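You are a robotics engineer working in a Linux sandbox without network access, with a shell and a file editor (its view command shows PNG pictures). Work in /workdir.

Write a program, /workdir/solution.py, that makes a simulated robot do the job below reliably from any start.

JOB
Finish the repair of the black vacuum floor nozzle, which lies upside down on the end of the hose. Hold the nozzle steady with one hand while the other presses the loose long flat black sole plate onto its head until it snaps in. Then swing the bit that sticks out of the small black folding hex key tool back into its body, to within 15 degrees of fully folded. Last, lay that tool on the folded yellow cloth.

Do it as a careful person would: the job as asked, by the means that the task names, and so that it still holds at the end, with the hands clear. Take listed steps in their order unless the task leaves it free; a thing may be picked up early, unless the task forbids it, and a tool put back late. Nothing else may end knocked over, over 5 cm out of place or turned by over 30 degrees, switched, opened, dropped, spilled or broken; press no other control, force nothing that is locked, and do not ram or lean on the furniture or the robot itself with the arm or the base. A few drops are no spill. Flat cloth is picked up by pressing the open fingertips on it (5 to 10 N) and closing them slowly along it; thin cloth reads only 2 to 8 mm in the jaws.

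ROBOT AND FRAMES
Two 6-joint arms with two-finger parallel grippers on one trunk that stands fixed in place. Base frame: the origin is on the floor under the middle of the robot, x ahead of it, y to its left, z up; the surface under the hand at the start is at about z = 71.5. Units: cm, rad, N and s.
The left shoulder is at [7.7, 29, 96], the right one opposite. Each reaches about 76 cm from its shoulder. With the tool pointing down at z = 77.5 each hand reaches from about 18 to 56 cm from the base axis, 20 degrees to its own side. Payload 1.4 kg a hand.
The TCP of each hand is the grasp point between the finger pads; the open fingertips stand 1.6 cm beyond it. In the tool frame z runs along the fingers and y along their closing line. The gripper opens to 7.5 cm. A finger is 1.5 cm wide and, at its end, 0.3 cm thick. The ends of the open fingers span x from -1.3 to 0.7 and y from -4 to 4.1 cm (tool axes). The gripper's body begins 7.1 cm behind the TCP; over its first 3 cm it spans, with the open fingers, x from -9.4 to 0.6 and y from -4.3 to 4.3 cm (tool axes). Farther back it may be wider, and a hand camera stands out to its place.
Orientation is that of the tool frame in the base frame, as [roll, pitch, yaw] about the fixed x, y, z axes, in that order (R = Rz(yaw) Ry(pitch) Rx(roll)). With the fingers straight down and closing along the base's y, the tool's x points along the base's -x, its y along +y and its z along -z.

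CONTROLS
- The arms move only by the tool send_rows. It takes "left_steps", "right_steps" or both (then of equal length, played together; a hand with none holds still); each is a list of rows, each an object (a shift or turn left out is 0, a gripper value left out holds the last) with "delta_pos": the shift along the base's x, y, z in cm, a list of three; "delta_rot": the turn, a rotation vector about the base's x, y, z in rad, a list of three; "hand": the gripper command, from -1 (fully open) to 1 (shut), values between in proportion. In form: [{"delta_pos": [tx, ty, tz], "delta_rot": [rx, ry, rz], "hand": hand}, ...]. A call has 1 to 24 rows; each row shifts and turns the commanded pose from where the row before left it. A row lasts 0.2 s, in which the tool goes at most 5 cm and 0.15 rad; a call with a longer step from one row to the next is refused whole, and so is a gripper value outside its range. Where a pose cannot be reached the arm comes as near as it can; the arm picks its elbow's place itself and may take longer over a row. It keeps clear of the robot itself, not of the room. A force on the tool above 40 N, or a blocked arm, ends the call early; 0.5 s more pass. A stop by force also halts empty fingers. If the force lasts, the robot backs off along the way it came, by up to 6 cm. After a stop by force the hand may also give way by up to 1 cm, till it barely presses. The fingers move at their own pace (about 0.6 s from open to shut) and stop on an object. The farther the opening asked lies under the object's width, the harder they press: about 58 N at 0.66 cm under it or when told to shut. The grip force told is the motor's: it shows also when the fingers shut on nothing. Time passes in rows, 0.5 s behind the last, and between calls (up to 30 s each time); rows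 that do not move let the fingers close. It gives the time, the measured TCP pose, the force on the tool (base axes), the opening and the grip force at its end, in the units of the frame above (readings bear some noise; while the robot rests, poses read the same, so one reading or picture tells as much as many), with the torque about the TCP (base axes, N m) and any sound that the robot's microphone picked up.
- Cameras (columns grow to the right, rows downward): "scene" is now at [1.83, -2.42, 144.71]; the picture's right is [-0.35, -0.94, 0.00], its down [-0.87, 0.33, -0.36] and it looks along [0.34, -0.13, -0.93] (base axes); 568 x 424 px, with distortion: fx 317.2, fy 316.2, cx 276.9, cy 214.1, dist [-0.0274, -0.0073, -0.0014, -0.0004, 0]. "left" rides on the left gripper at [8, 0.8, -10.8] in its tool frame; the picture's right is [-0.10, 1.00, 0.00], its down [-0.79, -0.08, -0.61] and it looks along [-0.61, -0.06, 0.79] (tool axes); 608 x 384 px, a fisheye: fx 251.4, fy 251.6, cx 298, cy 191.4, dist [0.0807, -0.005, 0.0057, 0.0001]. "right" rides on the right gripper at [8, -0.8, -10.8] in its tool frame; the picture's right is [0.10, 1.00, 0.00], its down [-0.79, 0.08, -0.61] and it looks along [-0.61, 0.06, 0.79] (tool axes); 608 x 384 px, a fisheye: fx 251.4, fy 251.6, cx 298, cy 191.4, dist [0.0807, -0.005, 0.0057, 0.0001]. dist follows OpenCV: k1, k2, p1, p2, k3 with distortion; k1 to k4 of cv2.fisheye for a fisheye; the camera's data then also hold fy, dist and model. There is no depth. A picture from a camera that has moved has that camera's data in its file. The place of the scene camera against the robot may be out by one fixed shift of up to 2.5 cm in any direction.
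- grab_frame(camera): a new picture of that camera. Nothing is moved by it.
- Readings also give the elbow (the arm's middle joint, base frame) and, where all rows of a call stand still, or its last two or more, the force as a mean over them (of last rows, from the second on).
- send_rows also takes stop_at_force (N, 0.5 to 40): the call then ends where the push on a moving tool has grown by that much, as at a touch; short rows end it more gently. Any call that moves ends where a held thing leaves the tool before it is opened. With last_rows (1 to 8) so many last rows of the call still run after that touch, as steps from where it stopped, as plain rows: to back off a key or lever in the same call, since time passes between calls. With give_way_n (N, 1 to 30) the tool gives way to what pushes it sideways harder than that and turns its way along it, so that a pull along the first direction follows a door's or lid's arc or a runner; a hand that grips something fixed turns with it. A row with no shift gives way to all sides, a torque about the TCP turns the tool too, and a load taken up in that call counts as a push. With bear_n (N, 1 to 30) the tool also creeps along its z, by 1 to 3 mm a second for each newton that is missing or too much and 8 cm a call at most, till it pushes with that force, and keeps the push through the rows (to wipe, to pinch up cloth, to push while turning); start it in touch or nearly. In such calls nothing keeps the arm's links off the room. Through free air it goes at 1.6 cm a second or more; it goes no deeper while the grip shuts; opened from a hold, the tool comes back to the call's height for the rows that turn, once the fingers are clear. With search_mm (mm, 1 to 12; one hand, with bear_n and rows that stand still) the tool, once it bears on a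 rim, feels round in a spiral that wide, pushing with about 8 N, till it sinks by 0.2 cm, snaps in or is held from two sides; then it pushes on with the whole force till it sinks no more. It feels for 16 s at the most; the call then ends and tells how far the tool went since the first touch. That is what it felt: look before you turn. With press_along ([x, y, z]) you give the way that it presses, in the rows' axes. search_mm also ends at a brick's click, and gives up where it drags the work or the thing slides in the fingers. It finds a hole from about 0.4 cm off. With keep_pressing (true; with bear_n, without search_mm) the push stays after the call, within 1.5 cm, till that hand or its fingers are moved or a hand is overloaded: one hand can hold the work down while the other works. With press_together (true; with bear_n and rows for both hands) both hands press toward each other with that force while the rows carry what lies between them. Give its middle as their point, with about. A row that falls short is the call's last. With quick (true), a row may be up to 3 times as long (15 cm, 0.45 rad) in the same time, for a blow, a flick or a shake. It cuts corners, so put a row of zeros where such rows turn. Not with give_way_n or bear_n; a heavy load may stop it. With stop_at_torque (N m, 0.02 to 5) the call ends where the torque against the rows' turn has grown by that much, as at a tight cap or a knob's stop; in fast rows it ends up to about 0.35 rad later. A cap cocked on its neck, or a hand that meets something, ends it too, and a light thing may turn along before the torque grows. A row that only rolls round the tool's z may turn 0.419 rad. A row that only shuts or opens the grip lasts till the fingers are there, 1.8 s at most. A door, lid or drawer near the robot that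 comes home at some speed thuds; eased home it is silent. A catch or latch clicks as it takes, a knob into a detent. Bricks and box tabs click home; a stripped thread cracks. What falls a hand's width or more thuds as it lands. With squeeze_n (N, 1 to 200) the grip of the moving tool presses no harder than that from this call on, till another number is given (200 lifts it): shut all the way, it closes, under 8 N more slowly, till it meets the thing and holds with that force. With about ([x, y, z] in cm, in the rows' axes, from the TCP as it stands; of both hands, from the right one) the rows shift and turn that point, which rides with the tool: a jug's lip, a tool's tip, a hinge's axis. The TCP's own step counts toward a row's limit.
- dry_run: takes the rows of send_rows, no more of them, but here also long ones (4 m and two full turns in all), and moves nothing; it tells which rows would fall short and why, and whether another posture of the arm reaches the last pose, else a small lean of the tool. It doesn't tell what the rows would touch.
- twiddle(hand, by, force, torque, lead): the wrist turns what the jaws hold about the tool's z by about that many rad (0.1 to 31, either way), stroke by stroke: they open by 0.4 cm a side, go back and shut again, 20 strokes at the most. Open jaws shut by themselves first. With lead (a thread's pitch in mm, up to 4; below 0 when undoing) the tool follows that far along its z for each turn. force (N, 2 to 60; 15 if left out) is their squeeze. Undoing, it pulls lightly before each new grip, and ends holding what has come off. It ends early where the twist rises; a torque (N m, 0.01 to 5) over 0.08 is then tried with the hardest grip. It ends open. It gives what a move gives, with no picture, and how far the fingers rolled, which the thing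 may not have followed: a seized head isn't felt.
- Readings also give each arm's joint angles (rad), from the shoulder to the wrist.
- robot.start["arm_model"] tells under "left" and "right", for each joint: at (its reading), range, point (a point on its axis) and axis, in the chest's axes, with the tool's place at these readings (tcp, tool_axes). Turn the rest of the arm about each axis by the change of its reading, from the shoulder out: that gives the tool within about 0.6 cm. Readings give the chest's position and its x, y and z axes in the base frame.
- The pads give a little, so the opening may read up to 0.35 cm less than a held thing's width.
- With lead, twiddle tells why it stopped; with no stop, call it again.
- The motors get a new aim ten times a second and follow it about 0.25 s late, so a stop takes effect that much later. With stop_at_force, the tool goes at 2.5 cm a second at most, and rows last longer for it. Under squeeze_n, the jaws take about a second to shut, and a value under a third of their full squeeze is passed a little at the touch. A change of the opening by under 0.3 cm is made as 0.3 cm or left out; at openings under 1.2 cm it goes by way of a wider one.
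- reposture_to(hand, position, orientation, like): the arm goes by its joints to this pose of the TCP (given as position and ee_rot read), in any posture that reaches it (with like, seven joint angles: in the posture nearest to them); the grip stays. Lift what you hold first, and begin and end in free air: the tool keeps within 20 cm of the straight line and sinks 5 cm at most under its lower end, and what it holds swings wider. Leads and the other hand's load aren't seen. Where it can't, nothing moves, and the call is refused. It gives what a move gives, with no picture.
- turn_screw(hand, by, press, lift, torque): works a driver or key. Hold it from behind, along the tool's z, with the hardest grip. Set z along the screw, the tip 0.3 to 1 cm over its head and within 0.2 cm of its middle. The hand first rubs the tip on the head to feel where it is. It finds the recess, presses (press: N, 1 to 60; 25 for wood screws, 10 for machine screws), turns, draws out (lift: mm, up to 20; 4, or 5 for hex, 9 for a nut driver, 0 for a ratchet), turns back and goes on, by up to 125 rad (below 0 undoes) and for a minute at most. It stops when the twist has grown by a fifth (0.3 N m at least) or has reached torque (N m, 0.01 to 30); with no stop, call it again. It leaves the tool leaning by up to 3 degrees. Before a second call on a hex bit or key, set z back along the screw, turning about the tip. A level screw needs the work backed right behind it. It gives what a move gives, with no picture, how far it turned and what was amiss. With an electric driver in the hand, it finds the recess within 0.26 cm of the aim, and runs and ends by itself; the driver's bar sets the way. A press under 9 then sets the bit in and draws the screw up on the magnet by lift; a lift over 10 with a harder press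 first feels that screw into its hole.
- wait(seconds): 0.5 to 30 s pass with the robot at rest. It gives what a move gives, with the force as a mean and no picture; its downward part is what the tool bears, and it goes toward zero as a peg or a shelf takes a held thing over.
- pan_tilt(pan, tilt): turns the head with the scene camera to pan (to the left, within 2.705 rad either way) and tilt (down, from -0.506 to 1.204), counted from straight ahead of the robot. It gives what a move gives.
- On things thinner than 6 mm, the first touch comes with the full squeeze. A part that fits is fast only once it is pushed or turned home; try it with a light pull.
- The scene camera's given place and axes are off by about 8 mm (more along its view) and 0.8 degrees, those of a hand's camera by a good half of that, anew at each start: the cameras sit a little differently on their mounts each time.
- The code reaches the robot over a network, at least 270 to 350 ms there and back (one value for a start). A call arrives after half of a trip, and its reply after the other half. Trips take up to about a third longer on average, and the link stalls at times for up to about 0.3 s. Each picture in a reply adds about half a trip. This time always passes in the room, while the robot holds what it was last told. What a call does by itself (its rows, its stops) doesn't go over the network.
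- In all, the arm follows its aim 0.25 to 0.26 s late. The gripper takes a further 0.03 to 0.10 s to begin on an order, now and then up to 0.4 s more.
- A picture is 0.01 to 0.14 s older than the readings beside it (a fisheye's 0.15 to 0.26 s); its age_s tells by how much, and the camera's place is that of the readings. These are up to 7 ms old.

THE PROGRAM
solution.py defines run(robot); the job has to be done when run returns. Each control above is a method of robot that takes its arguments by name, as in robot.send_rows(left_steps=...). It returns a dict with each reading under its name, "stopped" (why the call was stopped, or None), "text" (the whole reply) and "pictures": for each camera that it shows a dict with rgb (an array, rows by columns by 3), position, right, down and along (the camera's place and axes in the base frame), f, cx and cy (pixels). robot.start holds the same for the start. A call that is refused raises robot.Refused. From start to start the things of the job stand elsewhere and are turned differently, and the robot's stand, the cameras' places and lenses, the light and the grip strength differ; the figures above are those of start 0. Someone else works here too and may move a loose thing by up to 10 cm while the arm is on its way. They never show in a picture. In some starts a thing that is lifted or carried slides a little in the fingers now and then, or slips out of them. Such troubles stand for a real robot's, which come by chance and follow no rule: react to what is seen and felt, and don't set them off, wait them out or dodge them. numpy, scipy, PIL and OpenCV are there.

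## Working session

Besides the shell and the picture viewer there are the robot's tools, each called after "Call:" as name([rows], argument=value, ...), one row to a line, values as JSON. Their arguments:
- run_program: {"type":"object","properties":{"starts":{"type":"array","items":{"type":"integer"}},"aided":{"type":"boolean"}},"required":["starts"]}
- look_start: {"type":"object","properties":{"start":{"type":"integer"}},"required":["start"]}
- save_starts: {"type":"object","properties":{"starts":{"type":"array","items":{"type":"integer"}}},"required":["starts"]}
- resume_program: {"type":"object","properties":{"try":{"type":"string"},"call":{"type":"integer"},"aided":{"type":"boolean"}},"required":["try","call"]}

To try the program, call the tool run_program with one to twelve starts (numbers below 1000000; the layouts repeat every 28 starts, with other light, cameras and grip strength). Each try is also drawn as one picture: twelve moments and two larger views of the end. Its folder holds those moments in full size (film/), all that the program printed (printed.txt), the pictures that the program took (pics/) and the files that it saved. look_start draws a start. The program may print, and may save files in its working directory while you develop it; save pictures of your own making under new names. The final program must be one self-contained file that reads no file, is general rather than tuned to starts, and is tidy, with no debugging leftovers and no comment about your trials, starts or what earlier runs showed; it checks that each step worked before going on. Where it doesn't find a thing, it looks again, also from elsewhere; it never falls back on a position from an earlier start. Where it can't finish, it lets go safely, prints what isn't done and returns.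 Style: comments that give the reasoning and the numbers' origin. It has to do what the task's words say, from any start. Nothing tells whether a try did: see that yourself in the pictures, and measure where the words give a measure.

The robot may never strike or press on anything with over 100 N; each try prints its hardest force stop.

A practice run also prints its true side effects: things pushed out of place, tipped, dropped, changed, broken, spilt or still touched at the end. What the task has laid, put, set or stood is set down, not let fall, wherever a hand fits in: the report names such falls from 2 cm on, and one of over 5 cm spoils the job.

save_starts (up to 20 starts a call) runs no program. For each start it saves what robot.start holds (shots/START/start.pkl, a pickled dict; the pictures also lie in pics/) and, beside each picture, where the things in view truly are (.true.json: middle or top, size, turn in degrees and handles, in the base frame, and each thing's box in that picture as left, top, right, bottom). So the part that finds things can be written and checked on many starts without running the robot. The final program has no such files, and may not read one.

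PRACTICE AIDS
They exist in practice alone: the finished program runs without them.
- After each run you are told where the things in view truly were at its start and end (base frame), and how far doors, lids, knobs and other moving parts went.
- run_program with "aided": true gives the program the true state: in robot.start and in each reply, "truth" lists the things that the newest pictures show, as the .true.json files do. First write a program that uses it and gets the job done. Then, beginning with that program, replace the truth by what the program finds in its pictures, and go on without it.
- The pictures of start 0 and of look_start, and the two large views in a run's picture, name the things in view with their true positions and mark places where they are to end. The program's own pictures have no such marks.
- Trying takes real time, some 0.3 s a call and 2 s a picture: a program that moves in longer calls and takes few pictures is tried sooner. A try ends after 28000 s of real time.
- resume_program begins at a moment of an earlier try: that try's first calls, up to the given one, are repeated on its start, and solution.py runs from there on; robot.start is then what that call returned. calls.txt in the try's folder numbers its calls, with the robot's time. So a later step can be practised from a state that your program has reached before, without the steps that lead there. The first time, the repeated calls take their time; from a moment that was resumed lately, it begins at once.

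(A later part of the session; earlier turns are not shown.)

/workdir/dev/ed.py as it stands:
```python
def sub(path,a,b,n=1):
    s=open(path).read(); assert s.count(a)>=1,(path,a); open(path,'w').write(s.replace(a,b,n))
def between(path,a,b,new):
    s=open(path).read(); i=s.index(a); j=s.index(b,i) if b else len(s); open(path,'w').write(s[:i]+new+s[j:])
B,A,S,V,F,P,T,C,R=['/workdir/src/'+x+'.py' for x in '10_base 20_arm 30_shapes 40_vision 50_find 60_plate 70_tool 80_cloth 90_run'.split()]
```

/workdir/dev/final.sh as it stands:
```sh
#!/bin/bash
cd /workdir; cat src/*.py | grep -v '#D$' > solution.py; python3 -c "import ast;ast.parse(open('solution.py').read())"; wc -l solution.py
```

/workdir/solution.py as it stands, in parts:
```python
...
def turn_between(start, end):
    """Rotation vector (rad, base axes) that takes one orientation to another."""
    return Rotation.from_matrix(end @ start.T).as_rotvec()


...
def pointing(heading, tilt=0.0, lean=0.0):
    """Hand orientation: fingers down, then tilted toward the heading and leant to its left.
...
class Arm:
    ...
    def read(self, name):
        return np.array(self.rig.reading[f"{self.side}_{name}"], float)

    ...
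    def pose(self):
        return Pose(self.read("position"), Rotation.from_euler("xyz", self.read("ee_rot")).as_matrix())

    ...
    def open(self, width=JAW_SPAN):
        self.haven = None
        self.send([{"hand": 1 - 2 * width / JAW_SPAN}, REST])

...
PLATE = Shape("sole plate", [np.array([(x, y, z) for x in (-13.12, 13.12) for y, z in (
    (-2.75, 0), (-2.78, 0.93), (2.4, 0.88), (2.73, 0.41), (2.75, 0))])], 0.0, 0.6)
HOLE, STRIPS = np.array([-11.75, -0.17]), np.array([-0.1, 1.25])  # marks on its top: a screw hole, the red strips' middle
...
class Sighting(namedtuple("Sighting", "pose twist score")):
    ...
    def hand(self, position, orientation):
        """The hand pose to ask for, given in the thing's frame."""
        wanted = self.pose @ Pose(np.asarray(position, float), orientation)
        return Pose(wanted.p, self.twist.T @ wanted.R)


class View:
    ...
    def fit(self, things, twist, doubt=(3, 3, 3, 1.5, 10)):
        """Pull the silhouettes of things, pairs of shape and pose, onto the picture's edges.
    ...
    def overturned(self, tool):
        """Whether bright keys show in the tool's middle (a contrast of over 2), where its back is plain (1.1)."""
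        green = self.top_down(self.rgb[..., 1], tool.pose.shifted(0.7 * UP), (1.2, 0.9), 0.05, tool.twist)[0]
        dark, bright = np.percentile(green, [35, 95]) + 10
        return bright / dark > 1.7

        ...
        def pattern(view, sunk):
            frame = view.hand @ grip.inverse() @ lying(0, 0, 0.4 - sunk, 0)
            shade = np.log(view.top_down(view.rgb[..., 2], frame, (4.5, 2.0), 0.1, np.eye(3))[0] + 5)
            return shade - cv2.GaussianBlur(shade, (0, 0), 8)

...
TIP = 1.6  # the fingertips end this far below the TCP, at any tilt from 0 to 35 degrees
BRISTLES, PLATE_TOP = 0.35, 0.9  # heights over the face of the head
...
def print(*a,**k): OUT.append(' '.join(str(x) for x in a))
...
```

```bash
cd /workdir; dev/final.sh; cat src/30_shapes.py src/40_vision.py | grep -v '#D$'
```

```text
1358 solution.py
# ---------------------------------------------------------------- shapes
# Each thing is a list of convex parts, given by their corners and measured from
# pictures and grip readings. Its frame has x along its length and z up.

def slab(length, width, z, corner=0.0, middle=(0.0, 0.0)):
    """The corners of a level rectangle, rounded by the given radius."""
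    arc = np.radians([0, 45, 90] if corner else [45])
    quarter = [length / 2 - corner, width / 2 - corner] + corner * np.c_[np.cos(arc), np.sin(arc)]
    ring = np.vstack([quarter * signs for signs in ((1, 1), (1, -1), (-1, 1), (-1, -1))]) + middle
    return np.c_[ring, np.full(len(ring), z)]


def rod(start, end, radius):
    """The corners of a level cylinder."""
    across = yawed(heading_of(np.subtract(end, start)))[:, 1]
    angles = np.linspace(0, 2 * np.pi, 16, endpoint=False)[:, None]
    ring = radius * (np.cos(angles) * across + np.sin(angles) * UP)
    return np.vstack([ring + start, ring + end])


# height: of the frame's origin over the table; level: the height at which its footprint shows best.
Shape = namedtuple("Shape", "name parts height level")

# The nozzle's origin is the middle of the face that takes the plate; the neck leaves toward -y.
NOZZLE = Shape("nozzle", [
    np.vstack([slab(26.2, 6.0, -2.0, 0.3), slab(27.0, 7.36, 0.05, 0.83), slab(25.0, 6.65, 0.35)]),  # head
    np.vstack([slab(7.75, 2.85, z, middle=(0, -5.55)) for z in (-1.6, 1.55)]),  # wheel block
    rod((4.0, -5.8, 0.3), (5.0, -5.8, 0.3), 1.53), rod((-4.0, -5.8, 0.3), (-5.0, -5.8, 0.3), 1.53),
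    rod((0, -7.0, -0.6), (0, -11.3, -0.6), 1.95), rod((0, -11.3, -0.6), (-1.5, -16.0, -0.6), 1.95)], 2.6, 2.0)

HEAD = NOZZLE._replace(parts=NOZZLE.parts[:4])  # what shows of it while the other hand holds the neck

# The plate's origin is the middle of its underside, so that it is home at the nozzle's origin.
PLATE = Shape("sole plate", [np.array([(x, y, z) for x in (-13.12, 13.12) for y, z in (
    (-2.75, 0), (-2.78, 0.93), (2.4, 0.88), (2.73, 0.41), (2.75, 0))])], 0.0, 0.6)
HOLE, STRIPS = np.array([-11.75, -0.17]), np.array([-0.1, 1.25])  # marks on its top: a screw hole, the red strips' middle
COVERED_HEAD = HEAD._replace(parts=HEAD.parts + PLATE.parts)

# The hex key tool: two cheeks, tallest in the middle, and the folded keys between; the bit leaves toward +x.
CHEEK = np.array([(x, y, z) for x, half in ((-4.02, 0.75), (-1.4, 1.02), (1.4, 1.02), (4.02, 0.75))
                  for y in (1.45, 1.95) for z in (-half, half)])
TOOL = Shape("hex key tool", [CHEEK, CHEEK * (1, -1, 1),
                              np.vstack([slab(7.4, 3.0, z) for z in (-0.25, 0.25)])], 1.1, 1.3)

CLOTH = Shape("cloth", [slab(15.0, 15.0, 0.0)], 2.0, 2.0)

# The fully open fingers in the tool frame, as far as their outline shows: the pad, and the wedge behind it.
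FINGER = np.array([(x, JAW_SPAN / 2 + y, z) for z, back, front, thick in (
    (1.6, -0.1, 0.4, 0.05), (0.3, -1.46, 0.4, 0.43), (-4.5, -4.43, 0.63, 2.09))
    for x, y in ((back, 0), (front, 0), (front, thick))])
FINGERS = Shape("fingers", [part * (1, side, 1) for side in (1, -1) for part in (FINGER[:6], FINGER[3:])], 0.0, 0.0)


def gripper_parts(width):
    """The two fingers and the body, in the tool frame, a little oversize."""
    finger = np.array([(x, width / 2 + y, z) for z, xs, ys in ((1.9, (-0.7, 0.7), (-0.3, 0.5)),
                                                               (-5.5, (-5.0, 0.7), (-0.3, 3.6)))
                       for x in xs for y in ys])
    return [finger, finger * (1, -1, 1), np.vstack([slab(10.2, 9.4, z, middle=(-4.3, 0)) for z in (-6.9, -12)])]


# ---------------------------------------------------------------- vision

GOOD_FIT = 0.45  # share of an outline that must lie on edges; true ones give over 0.55, clutter about 0.3


class Sighting(namedtuple("Sighting", "pose twist score")):
    """Where a thing is, upright, as reckoned from the hand's read position.

    The hand is truly turned by "twist" (a few degrees) from how it reads. Errors
    of the read position go into the pose, and so cancel when the same hand goes there.
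    """

    def hand(self, position, orientation):
        """The hand pose to ask for, given in the thing's frame."""
        wanted = self.pose @ Pose(np.asarray(position, float), orientation)
        return Pose(wanted.p, self.twist.T @ wanted.R)


class View:
    """A picture with its camera. The table is red wood, and all parts are black or steel."""

    def __init__(self, picture, shift, hand=None, width=None):
        self.lens = picture
        axes = np.array([picture["right"], picture["down"], picture["along"]], float).T
        self.camera = Pose(picture["position"] + shift, Rotation.from_matrix(axes).as_matrix())
        self.hand = hand or self.camera
        self.rgb = cv2.GaussianBlur(np.asarray(picture["rgb"], np.float32), (0, 0), 0.7)
        self.free = np.ones(self.rgb.shape[:2], np.float32)  # 0 where the picture tells nothing
        if hand:
            rows, columns = np.indices(self.free.shape)
            self.free[np.hypot(columns - picture["cx"], rows - picture["cy"]) > 290] = 0  # fisheye's rim
            for part in gripper_parts(width):
                self.hide(hand.at(part))
        # Red minus green is near 0 on black, grey and glare alike, and stays up on wood in shadow.
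        red, green, blue = self.rgb.transpose(2, 0, 1)
        woody = (red > 1.2 * green) & (green > 0.9 * blue) & (red > 40) & (self.free > 0)
        self.wood_colour = np.median(self.rgb[woody], axis=0) if woody.any() else np.array([130, 75, 60])
        self.wood = np.tanh((red - green) / (0.7 * (self.wood_colour[0] - self.wood_colour[1])))
        self.yellow = np.clip(((green - blue) / (green + blue + 20) - 0.2) / 0.15, 0, 1)  # wood stays under 0.2
        self.ground = np.maximum(self.wood, self.yellow)  # what a part may lie on

    def hide(self, corners, twist=np.eye(3)):
        """Blank out a convex body; the lens bends its edges, so points along them count too."""
        shares = np.linspace(0, 1, 6)[:, None, None, None]
        points = (shares * corners[:, None] + (1 - shares) * corners[None]).reshape(-1, 3)
        cv2.fillConvexPoly(self.free, cv2.convexHull(self.pixels(points, twist).astype(np.int32)), 0)

    def without(self, shape, sighting):
        """This view with a known thing blanked out, so that it is not taken for another."""
        rest = copy.copy(self)
        rest.free = self.free.copy()
        for part in shape.parts:
            rest.hide(sighting.pose.at(part), sighting.twist)
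        return rest

    def eye(self, twist):
        """The camera's true pose if the hand is turned by twist from its reading."""
        return Pose(self.hand.p + twist @ (self.camera.p - self.hand.p), twist @ self.camera.R)

    def pixels(self, points, twist=np.eye(3)):
        x, y, z = np.moveaxis(self.eye(twist).local(points), -1, 0)
        k = self.lens["dist"]
        if self.lens["model"] == "fisheye":
            radius = np.hypot(x, y) + 1e-9
            angle = np.minimum(np.arctan2(radius, z), 1.6)
            scale = angle * np.polyval([k[3], k[2], k[1], k[0], 1], angle ** 2) / radius
            x, y = x * scale, y * scale
        else:
            x, y = x / np.maximum(z, 1e-3), y / np.maximum(z, 1e-3)
            r2 = np.minimum(x * x + y * y, 3)
            scale = np.polyval([k[4], k[1], k[0], 1], r2)
            x, y = (x * scale + 2 * k[2] * x * y + k[3] * (r2 + 2 * x * x),
                    y * scale + 2 * k[3] * x * y + k[2] * (r2 + 2 * y * y))
        return np.stack([self.lens["f"] * x + self.lens["cx"], self.lens["fy"] * y + self.lens["cy"]], -1)

    @staticmethod
    def sample(image, pixels):
        return cv2.remap(image, pixels.astype(np.float32), None, cv2.INTER_LINEAR)

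    def outline(self, parts, twist, spacing):
        """Points on the silhouette of convex parts, and for each a point just outside it.

        Everything lies below the camera, so hulls are taken on a level plane, where edges stay straight.
        """
        eye = self.eye(twist).p

        def flat(points):
            return ((points - eye)[:, :2] / np.maximum(eye[2] - points[:, 2:], 0.2)).astype(np.float32)

        rings = [part[cv2.convexHull(flat(part), returnPoints=False)[:, 0]] for part in parts]
        points, outside, owners = [], [], []
        for owner, ring in enumerate(rings):
            edges = np.roll(ring, -1, axis=0) - ring
            lengths = np.linalg.norm(edges, axis=1)
            ends = np.cumsum(lengths)
            along = np.arange(spacing / 2, ends[-1], spacing)
            index = np.searchsorted(ends, along)
            on = ring[index] + edges[index] * (1 - (ends[index] - along) / lengths[index])[:, None]
            normal = np.cross(on - eye, edges[index])
            points.append(on)
            outside.append(on + 0.1 * normal / np.linalg.norm(normal, axis=1, keepdims=True))
            owners.append(np.full(len(on), owner))
        points, outside, owners = map(np.concatenate, (points, outside, owners))
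        beyond = flat(points + 3 * (outside - points))
        covered = np.zeros(len(points), bool)
        for owner, ring in enumerate(rings):
            corners = flat(ring)
            edges, offsets = np.roll(corners, -1, axis=0) - corners, beyond[:, None] - corners
            sides = edges[:, 0] * offsets[..., 1] - edges[:, 1] * offsets[..., 0]
            covered |= (sides > 0).all(axis=1) & (owners != owner)
        return points[~covered], outside[~covered], owners[~covered]

    def edges(self, pixels, normals, reach):
        """Along each normal: the offset (px) of the best step from thing to table, and its strength."""
        offsets = np.arange(-reach - 2, reach + 2.1, 0.5)
        lines = pixels[:, None] + offsets[:, None] * normals[:, None]
        values, free = self.sample(self.ground, lines), self.sample(self.free, lines) > 0.99
        steps = (values[:, 6:] + values[:, 5:-1] - values[:, :-6] - values[:, 1:-5]) / 2
        steps *= free[:, 6:] & free[:, :-6]
        offsets = offsets[3:-3]
        best = (steps * (1 - 0.3 * (offsets / reach) ** 2))[:, 1:-1].argmax(axis=1) + 1
        before, peak, after = (steps[np.arange(len(best)), best + k] for k in (-1, 0, 1))
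        fine = np.clip(0.25 * (after - before) / np.maximum(2 * peak - before - after, 1e-3), -0.5, 0.5)
        return offsets[best] + fine, peak, free[:, len(offsets) // 2 + 3]

    def fit(self, things, twist, doubt=(3, 3, 3, 1.5, 10)):
        """Pull the silhouettes of things, pairs of shape and pose, onto the picture's edges.

        The unknowns are the hand's twist, one shift in height, and each thing's place and heading.
        doubt tells how far the given values may be off: the twist about the first thing's three axes,
        the height, and that thing's heading.
        """
        sigma = np.r_[np.radians(doubt[:3]), doubt[3], np.tile([10, 10, 0.3], len(things))]
        sigma[6] = np.radians(doubt[4])
        spacing = max(np.ptp(things[0][0].parts[0][:, 0]) / 50, 0.25)
        thing_of_part = np.array([k for k, (shape, _) in enumerate(things) for _ in shape.parts])
        table = things[0][1].p[2] - things[0][0].height  # they all lie on one table

        def state(x):
            poses = [Pose(np.r_[pose.p[:2] + (dx, dy), table + shape.height + x[3]], turn(spin * UP) @ pose.R)
                     for (shape, pose), (dx, dy, spin) in zip(things, x[4:].reshape(-1, 3))]
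            return poses, turn(things[0][1].R @ x[:3]) @ twist

        x = np.zeros(len(sigma))
        scale = self.lens["f"] / np.linalg.norm(things[0][1].p - self.camera.p)  # px a cm
        for reach in np.geomspace(min(2 * scale, 20), 3, 6).round().tolist() + [3]:  # edges are sought within 2 cm at first
            poses, now = state(x)
            parts = [pose.at(part) for (shape, _), pose in zip(things, poses) for part in shape.parts]
            points, outside, part = self.outline(parts, now, spacing)
            owner = thing_of_part[part]
            if len(points) < 10:
                return [Sighting(pose, twist, 0.0) for _, pose in things]
            pixels = self.pixels(points, now)
            normals = self.pixels(outside, now) - pixels
            normals /= np.linalg.norm(normals, axis=1, keepdims=True) + 1e-9
            offsets, strength, seen = self.edges(pixels, normals, reach)
            targets = pixels + offsets[:, None] * normals
            own = [pose.local(points[owner == k]) for k, pose in enumerate(poses)]
            # Neighbouring points err alike, hence the 0.2. An edge down at the table counts less:
            # there the glossy wall mirrors the wood, and the wood lies in shadow.
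            low = (outside - points)[:, 2] < -0.01
            trust = 0.2 * np.clip(strength / 0.4, 0, 1) ** 2 * np.where(low, 0.25, 1)

            def misses(y):
                moved, moved_twist = state(y)
                places = np.vstack([pose.at(its) for pose, its in zip(moved, own)])
                return ((self.pixels(places, moved_twist) - targets) * normals).sum(axis=1)

            for _ in range(3):
                miss = misses(x)
                J = np.transpose([misses(x + 1e-4 * unit) - miss for unit in np.eye(len(x))]) / 1e-4
                weight = trust / (1 + (3 * miss / reach) ** 2)  # far misses fade out
                x -= np.linalg.solve(J.T @ (weight[:, None] * J) + np.diag(sigma ** -2),
                                     J.T @ (weight * miss) + x / sigma ** 2)
        hits = (np.abs(misses(x)) < np.where(low, 2.5, 1.5)) & (strength > 0.2)
        poses, now = state(x)
        return [Sighting(pose, now, hits[owner == k].sum() / max(seen[owner == k].sum(), 0.4 * (owner == k).sum(), 1))
                for k, pose in enumerate(poses)]

    def top_down(self, image, frame, half_size, cell, twist):
        """The picture laid onto a frame's x-y plane (columns along x, rows along y), and the cells' places."""
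        xs, ys = (np.arange(-half, half + cell / 2, cell) for half in np.broadcast_to(half_size, 2))
        grid = np.dstack([*np.meshgrid(xs, ys), np.zeros((len(ys), len(xs)))])
        pixels = self.pixels(frame.at(grid), twist)
        return self.sample(image, pixels), self.sample(self.free, pixels), grid

    def candidates(self, shape, centre, radius, twist, headings, count):
        """The poses where the shape's footprint best covers its own colour, with wood all round."""
        if shape is CLOTH:
            colour, around = self.yellow, 1 - self.yellow
        else:  # black; glare and steel count a little
            colour = np.clip(1 - self.ground, 0, 1) * np.clip(1.9 - self.rgb[..., 1] / self.wood_colour[1], 0.6, 1)
            around = np.clip(self.ground / 0.6, 0, 1)
        cell, size = 0.5, max(np.abs(part[:, :2]).max() for part in shape.parts) * 1.2 + 3
        frame = lying(centre[0], centre[1], TABLE + shape.level, 0)
        maps, free, grid = self.top_down(np.dstack([colour, around]), frame, radius + size, cell, twist)
        maps = maps * free[..., None] + 0.4 * (1 - free[..., None])  # what is hidden speaks neither way
        near = np.linalg.norm(grid, axis=2) <= radius
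        middle = int(size / cell)
        found = []
        for heading in headings:
            inside = np.zeros((2 * middle + 1,) * 2, np.uint8)
            for part in shape.parts:
                corners = np.round(16 * ((part @ yawed(heading).T)[:, :2] / cell + middle)).astype(np.int32)
                cv2.fillConvexPoly(inside, cv2.convexHull(corners), 1, shift=4)
            ring = cv2.dilate(inside, np.ones((9, 9))) - cv2.dilate(inside, np.ones((3, 3)))
            own, clear = (cv2.filter2D(maps[..., k], -1, np.float32(mask) / mask.sum())
                          for k, mask in enumerate((cv2.erode(inside, np.ones((3, 3))), ring)))
            score = near * own * clear ** 2  # squared, as a piece of the hose has half its ring clear
            peaks = np.argwhere((score == cv2.dilate(score, np.ones((13, 13)))) & (score > 0.1))
            found += [(score[r, c], *frame.at(grid[r, c])[:2], heading) for r, c in peaks]
        best = []
        for score, x, y, heading in sorted(found, reverse=True):
            pose = lying(x, y, TABLE + shape.height, heading)
            if len(best) < count and all(np.linalg.norm(pose.p - other.pose.p) > 3 for other in best):
                best.append(Sighting(pose, twist, score))
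        return best

    def find(self, shape, guess, radius, twist=np.eye(3), headings=range(0, 180, 5), least=GOOD_FIT, beside=None):
        """The best sighting of a thing at a guessed pose or within radius of it, or None.

        beside is the sole plate's pose in that thing's frame; close by, the two share one outline.
        """
        if shape is CLOTH:  # its colour is like nothing else, and its middle is wanted to a centimetre only
            return next((one for one in self.candidates(shape, guess.p, radius, twist, range(0, 90, 10), 1)
                         if one.score > 0.25), None)
        # The scene camera sits firmly, but sees the tool so small that its heading is vague at first.
        options = {"doubt": (0.1, 0.1, 0.1, 1, 30)} if self.hand is self.camera else {}
        rough = self.candidates(shape, guess.p, radius, twist, headings, 20 if shape is TOOL else 3)
        poses = [lying(*guess.p[:2], TABLE + shape.height, guess.heading)] + [one.pose for one in rough]
        if shape is TOOL:  # seen from its side it is too plump for the footprint to tell its heading
            poses += [pose @ lying(0, 0, 0, spin) for pose in poses[:4] for spin in range(30, 180, 30)]
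        trials = [[(shape, pose)] for pose in poses] + [[(shape, pose), (PLATE, pose @ beside)] for pose in poses if beside]
        found = [self.fit(things, twist, **options)[0] for things in trials]
        close = np.linalg.norm(guess.p - self.camera.p) < 28  # a hand's look from 10 cm up, not a survey
        found = [one for one in found if one.score > least and (shape is not TOOL or self.mottled(one, close))]
        return max(found, key=lambda one: one.score, default=None)

    def room(self, tool, cloth_counts):
        """A function that gives, for points near the tool, the distance to the nearest other thing.

        The floor is red too, and the table's edge does not show from above. But the hose lies along that
        edge, so only such places count as are within 30 cm of the tool by a way that crosses nothing.
        """
        cell, count = 0.4, 100
        frame = Pose(np.r_[tool.p[:2], TABLE + 1], tool.R)
        # In a warm light white things are reddish too, but by under 0.3 of the wood's share.
        redness = (1 - self.rgb[..., 1] / (self.rgb[..., 0] + 1)) / (1 - self.wood_colour[1] / self.wood_colour[0])
        ground = np.maximum(self.wood * (redness > 0.4), self.yellow)
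        maps, _, grid = self.top_down(np.dstack([ground, self.yellow]), frame, cell * count, cell, np.eye(3))
        within = np.uint8((np.abs(grid[..., :2]) < (5.2, 3.2)).all(axis=2))
        bare = within | (cv2.medianBlur(maps[..., 0], 5) > 0.45)  # the median takes out the thin bit
        for k in range(int(26 / cell)):  # crosses and squares in turn make a round spread
            within = cv2.dilate(within, cv2.getStructuringElement((cv2.MORPH_CROSS, cv2.MORPH_RECT)[k % 2], (3, 3))) & bare
        distance = cell * within * cv2.distanceTransform(bare & ~(cloth_counts & (maps[..., 1] > 0.5)), cv2.DIST_L2, 5)
        return lambda points: self.sample(distance, frame.local(points)[None, :, :2] / cell + count)[0]

    def plate_marks(self, head):
        """The pose in the head's frame of the plate that lies on it, or None.

        Black on black shows no outline, so this goes by the plate's two red strips and its near screw hole.
        """
        cell = 0.05
        face, _, grid = self.top_down(self.rgb, head.pose.shifted(0.9 * UP), (16, 5), cell, head.twist)
        red, green = face[..., 0], face[..., 1]

        def match(image, half_size, pattern, allowed):
            half = np.round(np.array(half_size) / cell).astype(int)
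            x, y = np.meshgrid(*(cell * np.arange(-n, n + 1) for n in half))
            scores = cv2.matchTemplate(image, np.float32(pattern(x, y)), cv2.TM_CCOEFF_NORMED)
            places = grid[half[1]:-half[1], half[0]:-half[0], :2]
            best = np.unravel_index((scores * allowed(places)).argmax(), scores.shape)
            return places[best], scores[best]

        strips, strip_score = match((red - green) / (red + green + 20), (4.5, 2.0),
                                    lambda x, y: (abs(x) < 3.1) & (abs(abs(y) - 1.24) < 0.31), lambda at: 1)
        dull = cv2.morphologyEx(green, cv2.MORPH_OPEN, np.ones((9, 9)))  # past the head's end, light shows through the hole
        hole, hole_score = match(np.log(dull + 5), (0.6, 0.6), lambda x, y: np.hypot(x, y) > 0.39,
                                 lambda at: (abs(at - strips - (HOLE - STRIPS)) < (0.8, 1.2)).all(axis=2))
        if min(strip_score, hole_score) > 0.45:
            (along, near_end), middle = hole - HOLE, strips[1] - STRIPS[1]
            return lying(along, middle, 0, heading_of((-HOLE[0], middle - near_end)))
        return None

    def mottled(self, sighting, close):
        """Black with bright steel between, unlike the plug, the brushes, the hose and the steel dish.

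        From close by the single keys show too: the fine detail is then over 0.14, on those others 0.1 at most.
        """
        green = self.top_down(self.rgb[..., 1], sighting.pose, (3.8, 1.6), 0.1, sighting.twist)[0]
        dark, bright = np.percentile(green, [10, 95]) / self.wood_colour[1]
        shade = np.log(green + 5)
        detail = np.abs(shade - cv2.GaussianBlur(shade, (0, 0), 3)).mean()
        return dark < 1.4 and bright > 1.0 and (detail > 0.115 or not close)

    def overturned(self, tool):
        """Whether bright keys show in the tool's middle (a contrast of over 2), where its back is plain (1.1)."""
        green = self.top_down(self.rgb[..., 1], tool.pose.shifted(0.7 * UP), (1.2, 0.9), 0.05, tool.twist)[0]
        dark, bright = np.percentile(green, [35, 95]) + 10
        return bright / dark > 1.7

    def has_slid(self, earlier, grip):
        """Whether the held tool hangs 1 cm or more lower in the fingers than in an earlier view.

        Steel shows best in blue. Only the fine pattern counts, as the light on it changes when the hand turns.
        """
        def pattern(view, sunk):
            frame = view.hand @ grip.inverse() @ lying(0, 0, 0.4 - sunk, 0)
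            shade = np.log(view.top_down(view.rgb[..., 2], frame, (4.5, 2.0), 0.1, np.eye(3))[0] + 5)
            return shade - cv2.GaussianBlur(shade, (0, 0), 8)

        before = pattern(earlier, 0)[:, 4:-4]  # shorter, so that it may have shifted lengthwise a little
        stayed, slid = (max(cv2.matchTemplate(pattern(self, sunk), before, cv2.TM_CCOEFF_NORMED).max() for sunk in depths)
                        for depths in ((0, 0.2, 0.4), np.arange(1, 2.3, 0.2)))
        return slid > max(stayed + 0.15, 0.3)  # chance matches reach 0.25

    def rod_contrast(self, sighting, start, end):
        """How clearly a thin steel rod shows between two points of a thing's frame, and whether one could show there.

        Steel is grey, and wood and cloth both have more red than blue.
        """
        red, _, blue = self.rgb.transpose(2, 0, 1)
        warmth = (red - blue) / (red + blue + 20) / (
            (self.wood_colour[0] - self.wood_colour[2]) / (self.wood_colour[0] + self.wood_colour[2] + 20))
        line = sighting.pose.at(np.linspace(start, end, 12))
        pixels = self.pixels(line, sighting.twist)
        along = pixels[-1] - pixels[0]
        step = np.array([-along[1], along[0]]) / (np.linalg.norm(along) + 1e-9)
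        step *= 0.1 * self.lens["f"] / np.linalg.norm(line.mean(axis=0) - self.eye(sighting.twist).p)  # 1 mm sideways
        strip = pixels[:, None] + np.arange(-12, 13)[:, None] * step
        values = self.sample(warmth, strip) * self.sample(self.free, strip)
        ridge = np.minimum(values[:, :-10], values[:, 10:]) - values[:, 5:-5]
        return np.median(ridge, axis=0).max(), np.percentile(values, 15) > 0.5
```

```bash
cd /workdir; cat src/50_find.py | grep -v '#D$'; awk 'length>125{print FILENAME": "FNR": "length}' solution.py; python3 - <<'E'
import ast,collections
src=open('/workdir/solution.py').read(); t=ast.parse(src)
names=collections.Counter()
for n in ast.walk(t):
    if isinstance(n,ast.Name) and isinstance(n.ctx,ast.Load): names[n.id]+=1
    if isinstance(n,ast.Attribute): names[n.attr]+=1
for n in ast.walk(t):
    if isinstance(n,(ast.FunctionDef,ast.ClassDef)) and not names[n.name] and not n.name.startswith('__'): print('unused def',n.name)
    if isinstance(n,ast.Name) and isinstance(n.ctx,ast.Store) and not names[n.id] and n.id!='_': print('unused',n.id,n.lineno)
    if isinstance(n,(ast.Import,ast.ImportFrom)):
        for a in n.names:
            if not names[a.asname or a.name]: print('unused import',a.name)
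for f in ast.walk(t):
    if isinstance(f,ast.FunctionDef):
        loads={n.id for n in ast.walk(f) if isinstance(n,ast.Name) and isinstance(n.ctx,ast.Load)}
        for n in ast.walk(f):
            if isinstance(n,ast.Name) and isinstance(n.ctx,ast.Store) and n.id not in loads and n.id!='_': print('unused local',f.name,n.id,n.lineno)
        for a in f.args.args:
            if a.arg not in loads and a.arg!='self': print('unused arg',f.name,a.arg)
E
grep -n "print\|truth\|open(\"\|open('" solution.py
```

```text
# ---------------------------------------------------------------- finding things

WORKPLACE = lying(48, 0, TABLE, 0), 40  # middle and radius of all that the hands can get at
RIGHT_SIDE = lying(46, -18, TABLE, 0), 30  # the same for the right hand alone
AHEAD = (-0.05, 1.0)  # the head's pan and tilt that show the whole workplace


def put_back(arm):
    """Set what the hand still holds down at its haven, and let go."""
    if np.linalg.norm((arm.pose.p - arm.haven.p)[:2]) > 2 or np.linalg.norm(turn_between(arm.pose.R, arm.haven.R)) > 0.5:
        arm.rise(TABLE + 7 - arm.pose.p[2])
        arm.travel(Pose(np.r_[arm.haven.p[:2], TABLE + 7], arm.haven.R), rest=0)
    arm.go(arm.haven, step=1)
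    arm.open(min(arm.width + 1, JAW_SPAN))  # no wider, as a finger may stand in a slot or beside a wheel


def park(arm):
    """Let go safely, and take the hand out to its own side, clear of the table and the scene camera's view."""
    if arm.haven and arm.width > 1:
        put_back(arm)
    side = np.sign(arm.points[0][1])
    parked = Pose(np.array([28, 42 * side, 96.0]), pointing(20 * side))
    if np.linalg.norm(arm.pose.p - parked.p) > 3:
        arm.rise(TABLE + 11 - arm.pose.p[2])
        arm.retake_aim()
        arm.travel(parked, rest=0)


def calibrate(arm):
    """A hand's camera may sit a centimetre off its given place; where the fingers show in its picture tells how.

    The hand turns between pictures, so that each stretch of their outline has something red behind it once.
    """
    arm.open()
    start, backdrop = arm.aim, 0
    for heading in -np.sign(start.p[1]) * np.array([0, 30, 60]):
        arm.go(Pose(start.p, yawed(heading) @ start.R), rest=2)
        view = arm.look()
        view.ground = backdrop = np.maximum(backdrop, view.ground)
    view.free[:] = 1
    fingers, = view.fit([(FINGERS, view.hand)], np.eye(3), doubt=(0.3, 0.3, 0.3, 1, 0.1))
    if fingers.score > 0.35:  # 0.6 at best, as the rest of the outline lies inside the gripper's
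        arm.camera_shift -= view.hand.local(fingers.pose.p)
    arm.go(start)


def survey(hand, shape, region=WORKPLACE):
    """Find a thing roughly: with the scene camera turned this way and that, or with the hand's from high up.

    Each time that a find turns out wrong, the search begins with another view.
    """
    rig = hand.rig
    side = np.sign(hand.points[0][1])
    views = [("scene", AHEAD), ("hand", (43, 10 * side)), ("scene", (-0.5, 1.0)), ("hand", (40, 22 * side)),
             ("scene", (0.4, 1.0)), ("scene", (-0.05, 0.7))]
    for k in range(len(views)):
        camera, where = views[(k + rig.misses[shape.name]) % len(views)]
        if camera == "scene":
            view = rig.scan(*where)
        else:
            hand.travel(Pose(np.array([*where, 95.0]), pointing(0, 15)))
            view = hand.look()
            park(hand)
        found = view.find(NOZZLE, *WORKPLACE, headings=range(0, 360, 5))
        if shape is PLATE and not found:  # the head would be taken for it
            continue
        if shape is not NOZZLE:  # from afar, pieces of the hose fit the tool's outline up to 0.58
            rest = view.without(NOZZLE, found) if found else view
            found = rest.find(shape, *region, least=0.6 if shape is TOOL else GOOD_FIT)
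        if found:
            return found
    raise Trouble(f"the {shape.name} is not to be seen")


def first_in_reach(arm, poses, way=lambda pose: (pose,)):
    """The first of these poses for which the hand gets to all the poses of way(pose)."""
    for pose in poses:
        if arm.solve(pose) is not None and arm.reaches(*way(pose)):
            return pose
    raise Trouble(f"the {arm.side} hand cannot reach {np.round(pose.p)}")


def stance(arm, sighting, position, heading, tilts):
    """The hand at a place in a thing's frame, with the first of these tilts that lets it get there."""
    return first_in_reach(arm, (sighting.hand(position, pointing(heading, tilt)) for tilt in tilts))


def near(heading, spread=15):
    return heading + np.arange(-spread, spread + 1, 5)


def facing(sighting, heading):
    """An outline is the same turned end for end; this is the sighting that points nearest to the heading."""
    flip = 180 * (abs(wrapped(sighting.pose.heading - heading)) > 90)
    return sighting._replace(pose=sighting.pose @ lying(0, 0, 0, flip))


def sight(arm, view, shape, guess, radius, **options):
    found = view.find(shape, guess, radius, arm.twist, **options)
    if not found:
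        arm.rig.misses[shape.name] += 1
        raise Trouble(f"the {arm.side} hand does not see the {shape.name} near {np.round(guess.p)}")
    arm.twist = found.twist
    return found


def track(arm, view, things):
    """Follow things, pairs of shape and last sighting, into a nearer view of the same hand."""
    found = view.fit([(shape, last.pose) for shape, last in things], things[0][1].twist)
    if found[0].score < GOOD_FIT:
        raise Trouble(f"the {things[0][0].name} is no longer where the {arm.side} hand saw it")
    arm.twist = found[0].twist
    return found

solution.py: 1156: 129
solution.py: 1324: 126
unused def run
340:# height: of the frame's origin over the table; level: the height at which its footprint shows best.
568:        """The poses where the shape's footprint best covers its own colour, with wood all round."""
611:        if shape is TOOL:  # seen from its side it is too plump for the footprint to tell its heading
1337:                print(f"parking the {arm.side} hand: {trouble}")
1351:            print(f"{name}: {trouble}")
1356:        print("Not done: " + ", ".join(name for name, _ in STEPS[done:]) + ".")
1358:        print("Done: the sole plate is snapped in, and the folded tool lies on the cloth.")
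```

```bash
cd /workdir; awk 'length>120{print FNR": "length": "$0}' solution.py
```

```text
355: 122: HOLE, STRIPS = np.array([-11.75, -0.17]), np.array([-0.1, 1.25])  # marks on its top: a screw hole, the red strips' middle
526: 124:         for reach in np.geomspace(min(2 * scale, 20), 3, 6).round().tolist() + [3]:  # edges are sought within 2 cm at first
613: 124:         trials = [[(shape, pose)] for pose in poses] + [[(shape, pose), (PLATE, pose @ beside)] for pose in poses if beside]
634: 123:             within = cv2.dilate(within, cv2.getStructuringElement((cv2.MORPH_CROSS, cv2.MORPH_RECT)[k % 2], (3, 3))) & bare
657: 124:         dull = cv2.morphologyEx(green, cv2.MORPH_OPEN, np.ones((9, 9)))  # past the head's end, light shows through the hole
693: 122:         stayed, slid = (max(cv2.matchTemplate(pattern(self, sunk), before, cv2.TM_CCOEFF_NORMED).max() for sunk in depths)
724: 121:     if np.linalg.norm((arm.pose.p - arm.haven.p)[:2]) > 2 or np.linalg.norm(turn_between(arm.pose.R, arm.haven.R)) > 0.5:
928: 123:         # The fingertips stay just over the bristles. Off the front row the plate slides in; on the rear row it would ride.
942: 124:     poses = (head.hand((along - 1, across + 4.2, BRISTLES + 0.2 + TIP), pointing(0, tilt)) for tilt in (10, 18, 26, 32, 38))
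974: 122:     The other hand keeps the head still, so it is held close to its last sighting: an overhanging plate would pull it off.
1069: 123:     """Sight the tool from above, its x along the bit; gives it, whether the bit sticks out and whether it lies overturned.
1082: 124:         sticks_out = max(contrasts) > 0.14  # the bit gives 0.2 to 1, less the more it mirrors the wood; bare wood under 0.1
1156: 129:     for body, tilt in ((97, -55), (107, -55), (117, -55), (127, -50), (137, -42), (147, -33), (157, -24), (166, -15), (174, -5)):
1324: 126: STEPS = [("checking the hands' cameras", get_ready), ("snapping the sole plate in", fit_plate), ("folding the bit", fold_bit),
```

```bash
cd /workdir; python3 - <<'E'
exec(open('dev/ed.py').read())
sub(S,"HOLE, STRIPS = np.array([-11.75, -0.17]), np.array([-0.1, 1.25])  # marks on its top: a screw hole, the red strips' middle\n",
"# Marks on its top: a screw hole, and the middle between the two red strips.\nHOLE, STRIPS = np.array([-11.75, -0.17]), np.array([-0.1, 1.25])\n")
sub(V,"[3]:  # edges are sought within 2 cm at first","[3]:  # 2 cm at first, 3 px at last")
sub(V,"        trials = [[(shape, pose)] for pose in poses] + [[(shape, pose), (PLATE, pose @ beside)] for pose in poses if beside]\n        found = [self.fit(things, twist, **options)[0] for things in trials]",
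"        guesses = [[(shape, pose)] for pose in poses]\n        guesses += [[(shape, pose), (PLATE, pose @ beside)] for pose in poses if beside]\n        found = [self.fit(things, twist, **options)[0] for things in guesses]")
sub(V,"            within = cv2.dilate(within, cv2.getStructuringElement((cv2.MORPH_CROSS, cv2.MORPH_RECT)[k % 2], (3, 3))) & bare",
"            kernel = cv2.getStructuringElement((cv2.MORPH_CROSS, cv2.MORPH_RECT)[k % 2], (3, 3))\n            within = cv2.dilate(within, kernel) & bare")
sub(V,"        dull = cv2.morphologyEx(green, cv2.MORPH_OPEN, np.ones((9, 9)))  # past the head's end, light shows through the hole",
"        dull = cv2.morphologyEx(green, cv2.MORPH_OPEN, np.ones((9, 9)))  # off the head, light shows through the hole")
sub(V,"        stayed, slid = (max(cv2.matchTemplate(pattern(self, sunk), before, cv2.TM_CCOEFF_NORMED).max() for sunk in depths)\n                        for depths in",
"        stayed, slid = (max(cv2.matchTemplate(pattern(self, sunk), before, cv2.TM_CCOEFF_NORMED).max()\n                            for sunk in depths) for depths in")
sub(F,"    if np.linalg.norm((arm.pose.p - arm.haven.p)[:2]) > 2 or np.linalg.norm(turn_between(arm.pose.R, arm.haven.R)) > 0.5:",
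"    away, turned = (arm.pose.p - arm.haven.p)[:2], turn_between(arm.pose.R, arm.haven.R)\n    if np.linalg.norm(away) > 2 or np.linalg.norm(turned) > 0.5:")
sub(P,"        # The fingertips stay just over the bristles. Off the front row the plate slides in; on the rear row it would ride.",
"        # The fingertips stay just over the bristles. Off the front row the plate slides in; on the rear one it rides.")
sub(P,"    poses = (head.hand((along - 1, across + 4.2, BRISTLES + 0.2 + TIP), pointing(0, tilt)) for tilt in (10, 18, 26, 32, 38))",
"    poses = (head.hand((along - 1, across + 4.2, BRISTLES + 0.2 + TIP), pointing(0, tilt))\n             for tilt in (10, 18, 26, 32, 38))")
sub(P,"    The other hand keeps the head still, so it is held close to its last sighting: an overhanging plate would pull it off.",
"    The other hand keeps the head still, so the fit is tied to the last sighting: an overhanging plate would bias it.")
sub(T,'"""Sight the tool from above, its x along the bit; gives it, whether the bit sticks out and whether it lies overturned.',
'"""Sight the tool from above, its x along the bit; gives it, whether the bit sticks out and whether it is overturned.' if False else '"""Sight the tool from above, x along the bit; gives it, whether the bit sticks out and whether it is overturned.')
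sub(T,"        sticks_out = max(contrasts) > 0.14  # the bit gives 0.2 to 1, less the more it mirrors the wood; bare wood under 0.1",
"        sticks_out = max(contrasts) > 0.14  # bare wood gives under 0.1, the bit 0.2 (where it mirrors the wood) to 1")
sub(T,"(147, -33), (157, -24), (166, -15), (174, -5)):","(147, -33),\n                       (157, -24), (166, -15), (174, -5)):")
sub(R,'''STEPS = [("checking the hands' cameras", get_ready), ("snapping the sole plate in", fit_plate), ("folding the bit", fold_bit),
         ("laying the tool on the cloth", lay_tool)]''','''STEPS = [("checking the hands' cameras", get_ready), ("snapping the sole plate in", fit_plate),
         ("folding the bit", fold_bit), ("laying the tool on the cloth", lay_tool)]''')
E
dev/final.sh; awk 'length>120{print FNR": "length": "$0}' solution.py; python3 -c "import solution" && md5sum solution.py; cp solution.py /tmp/final_066.py
```

```text
1364 solution.py
fd192999b118995cf3633bf0a2cf9272  solution.py
```

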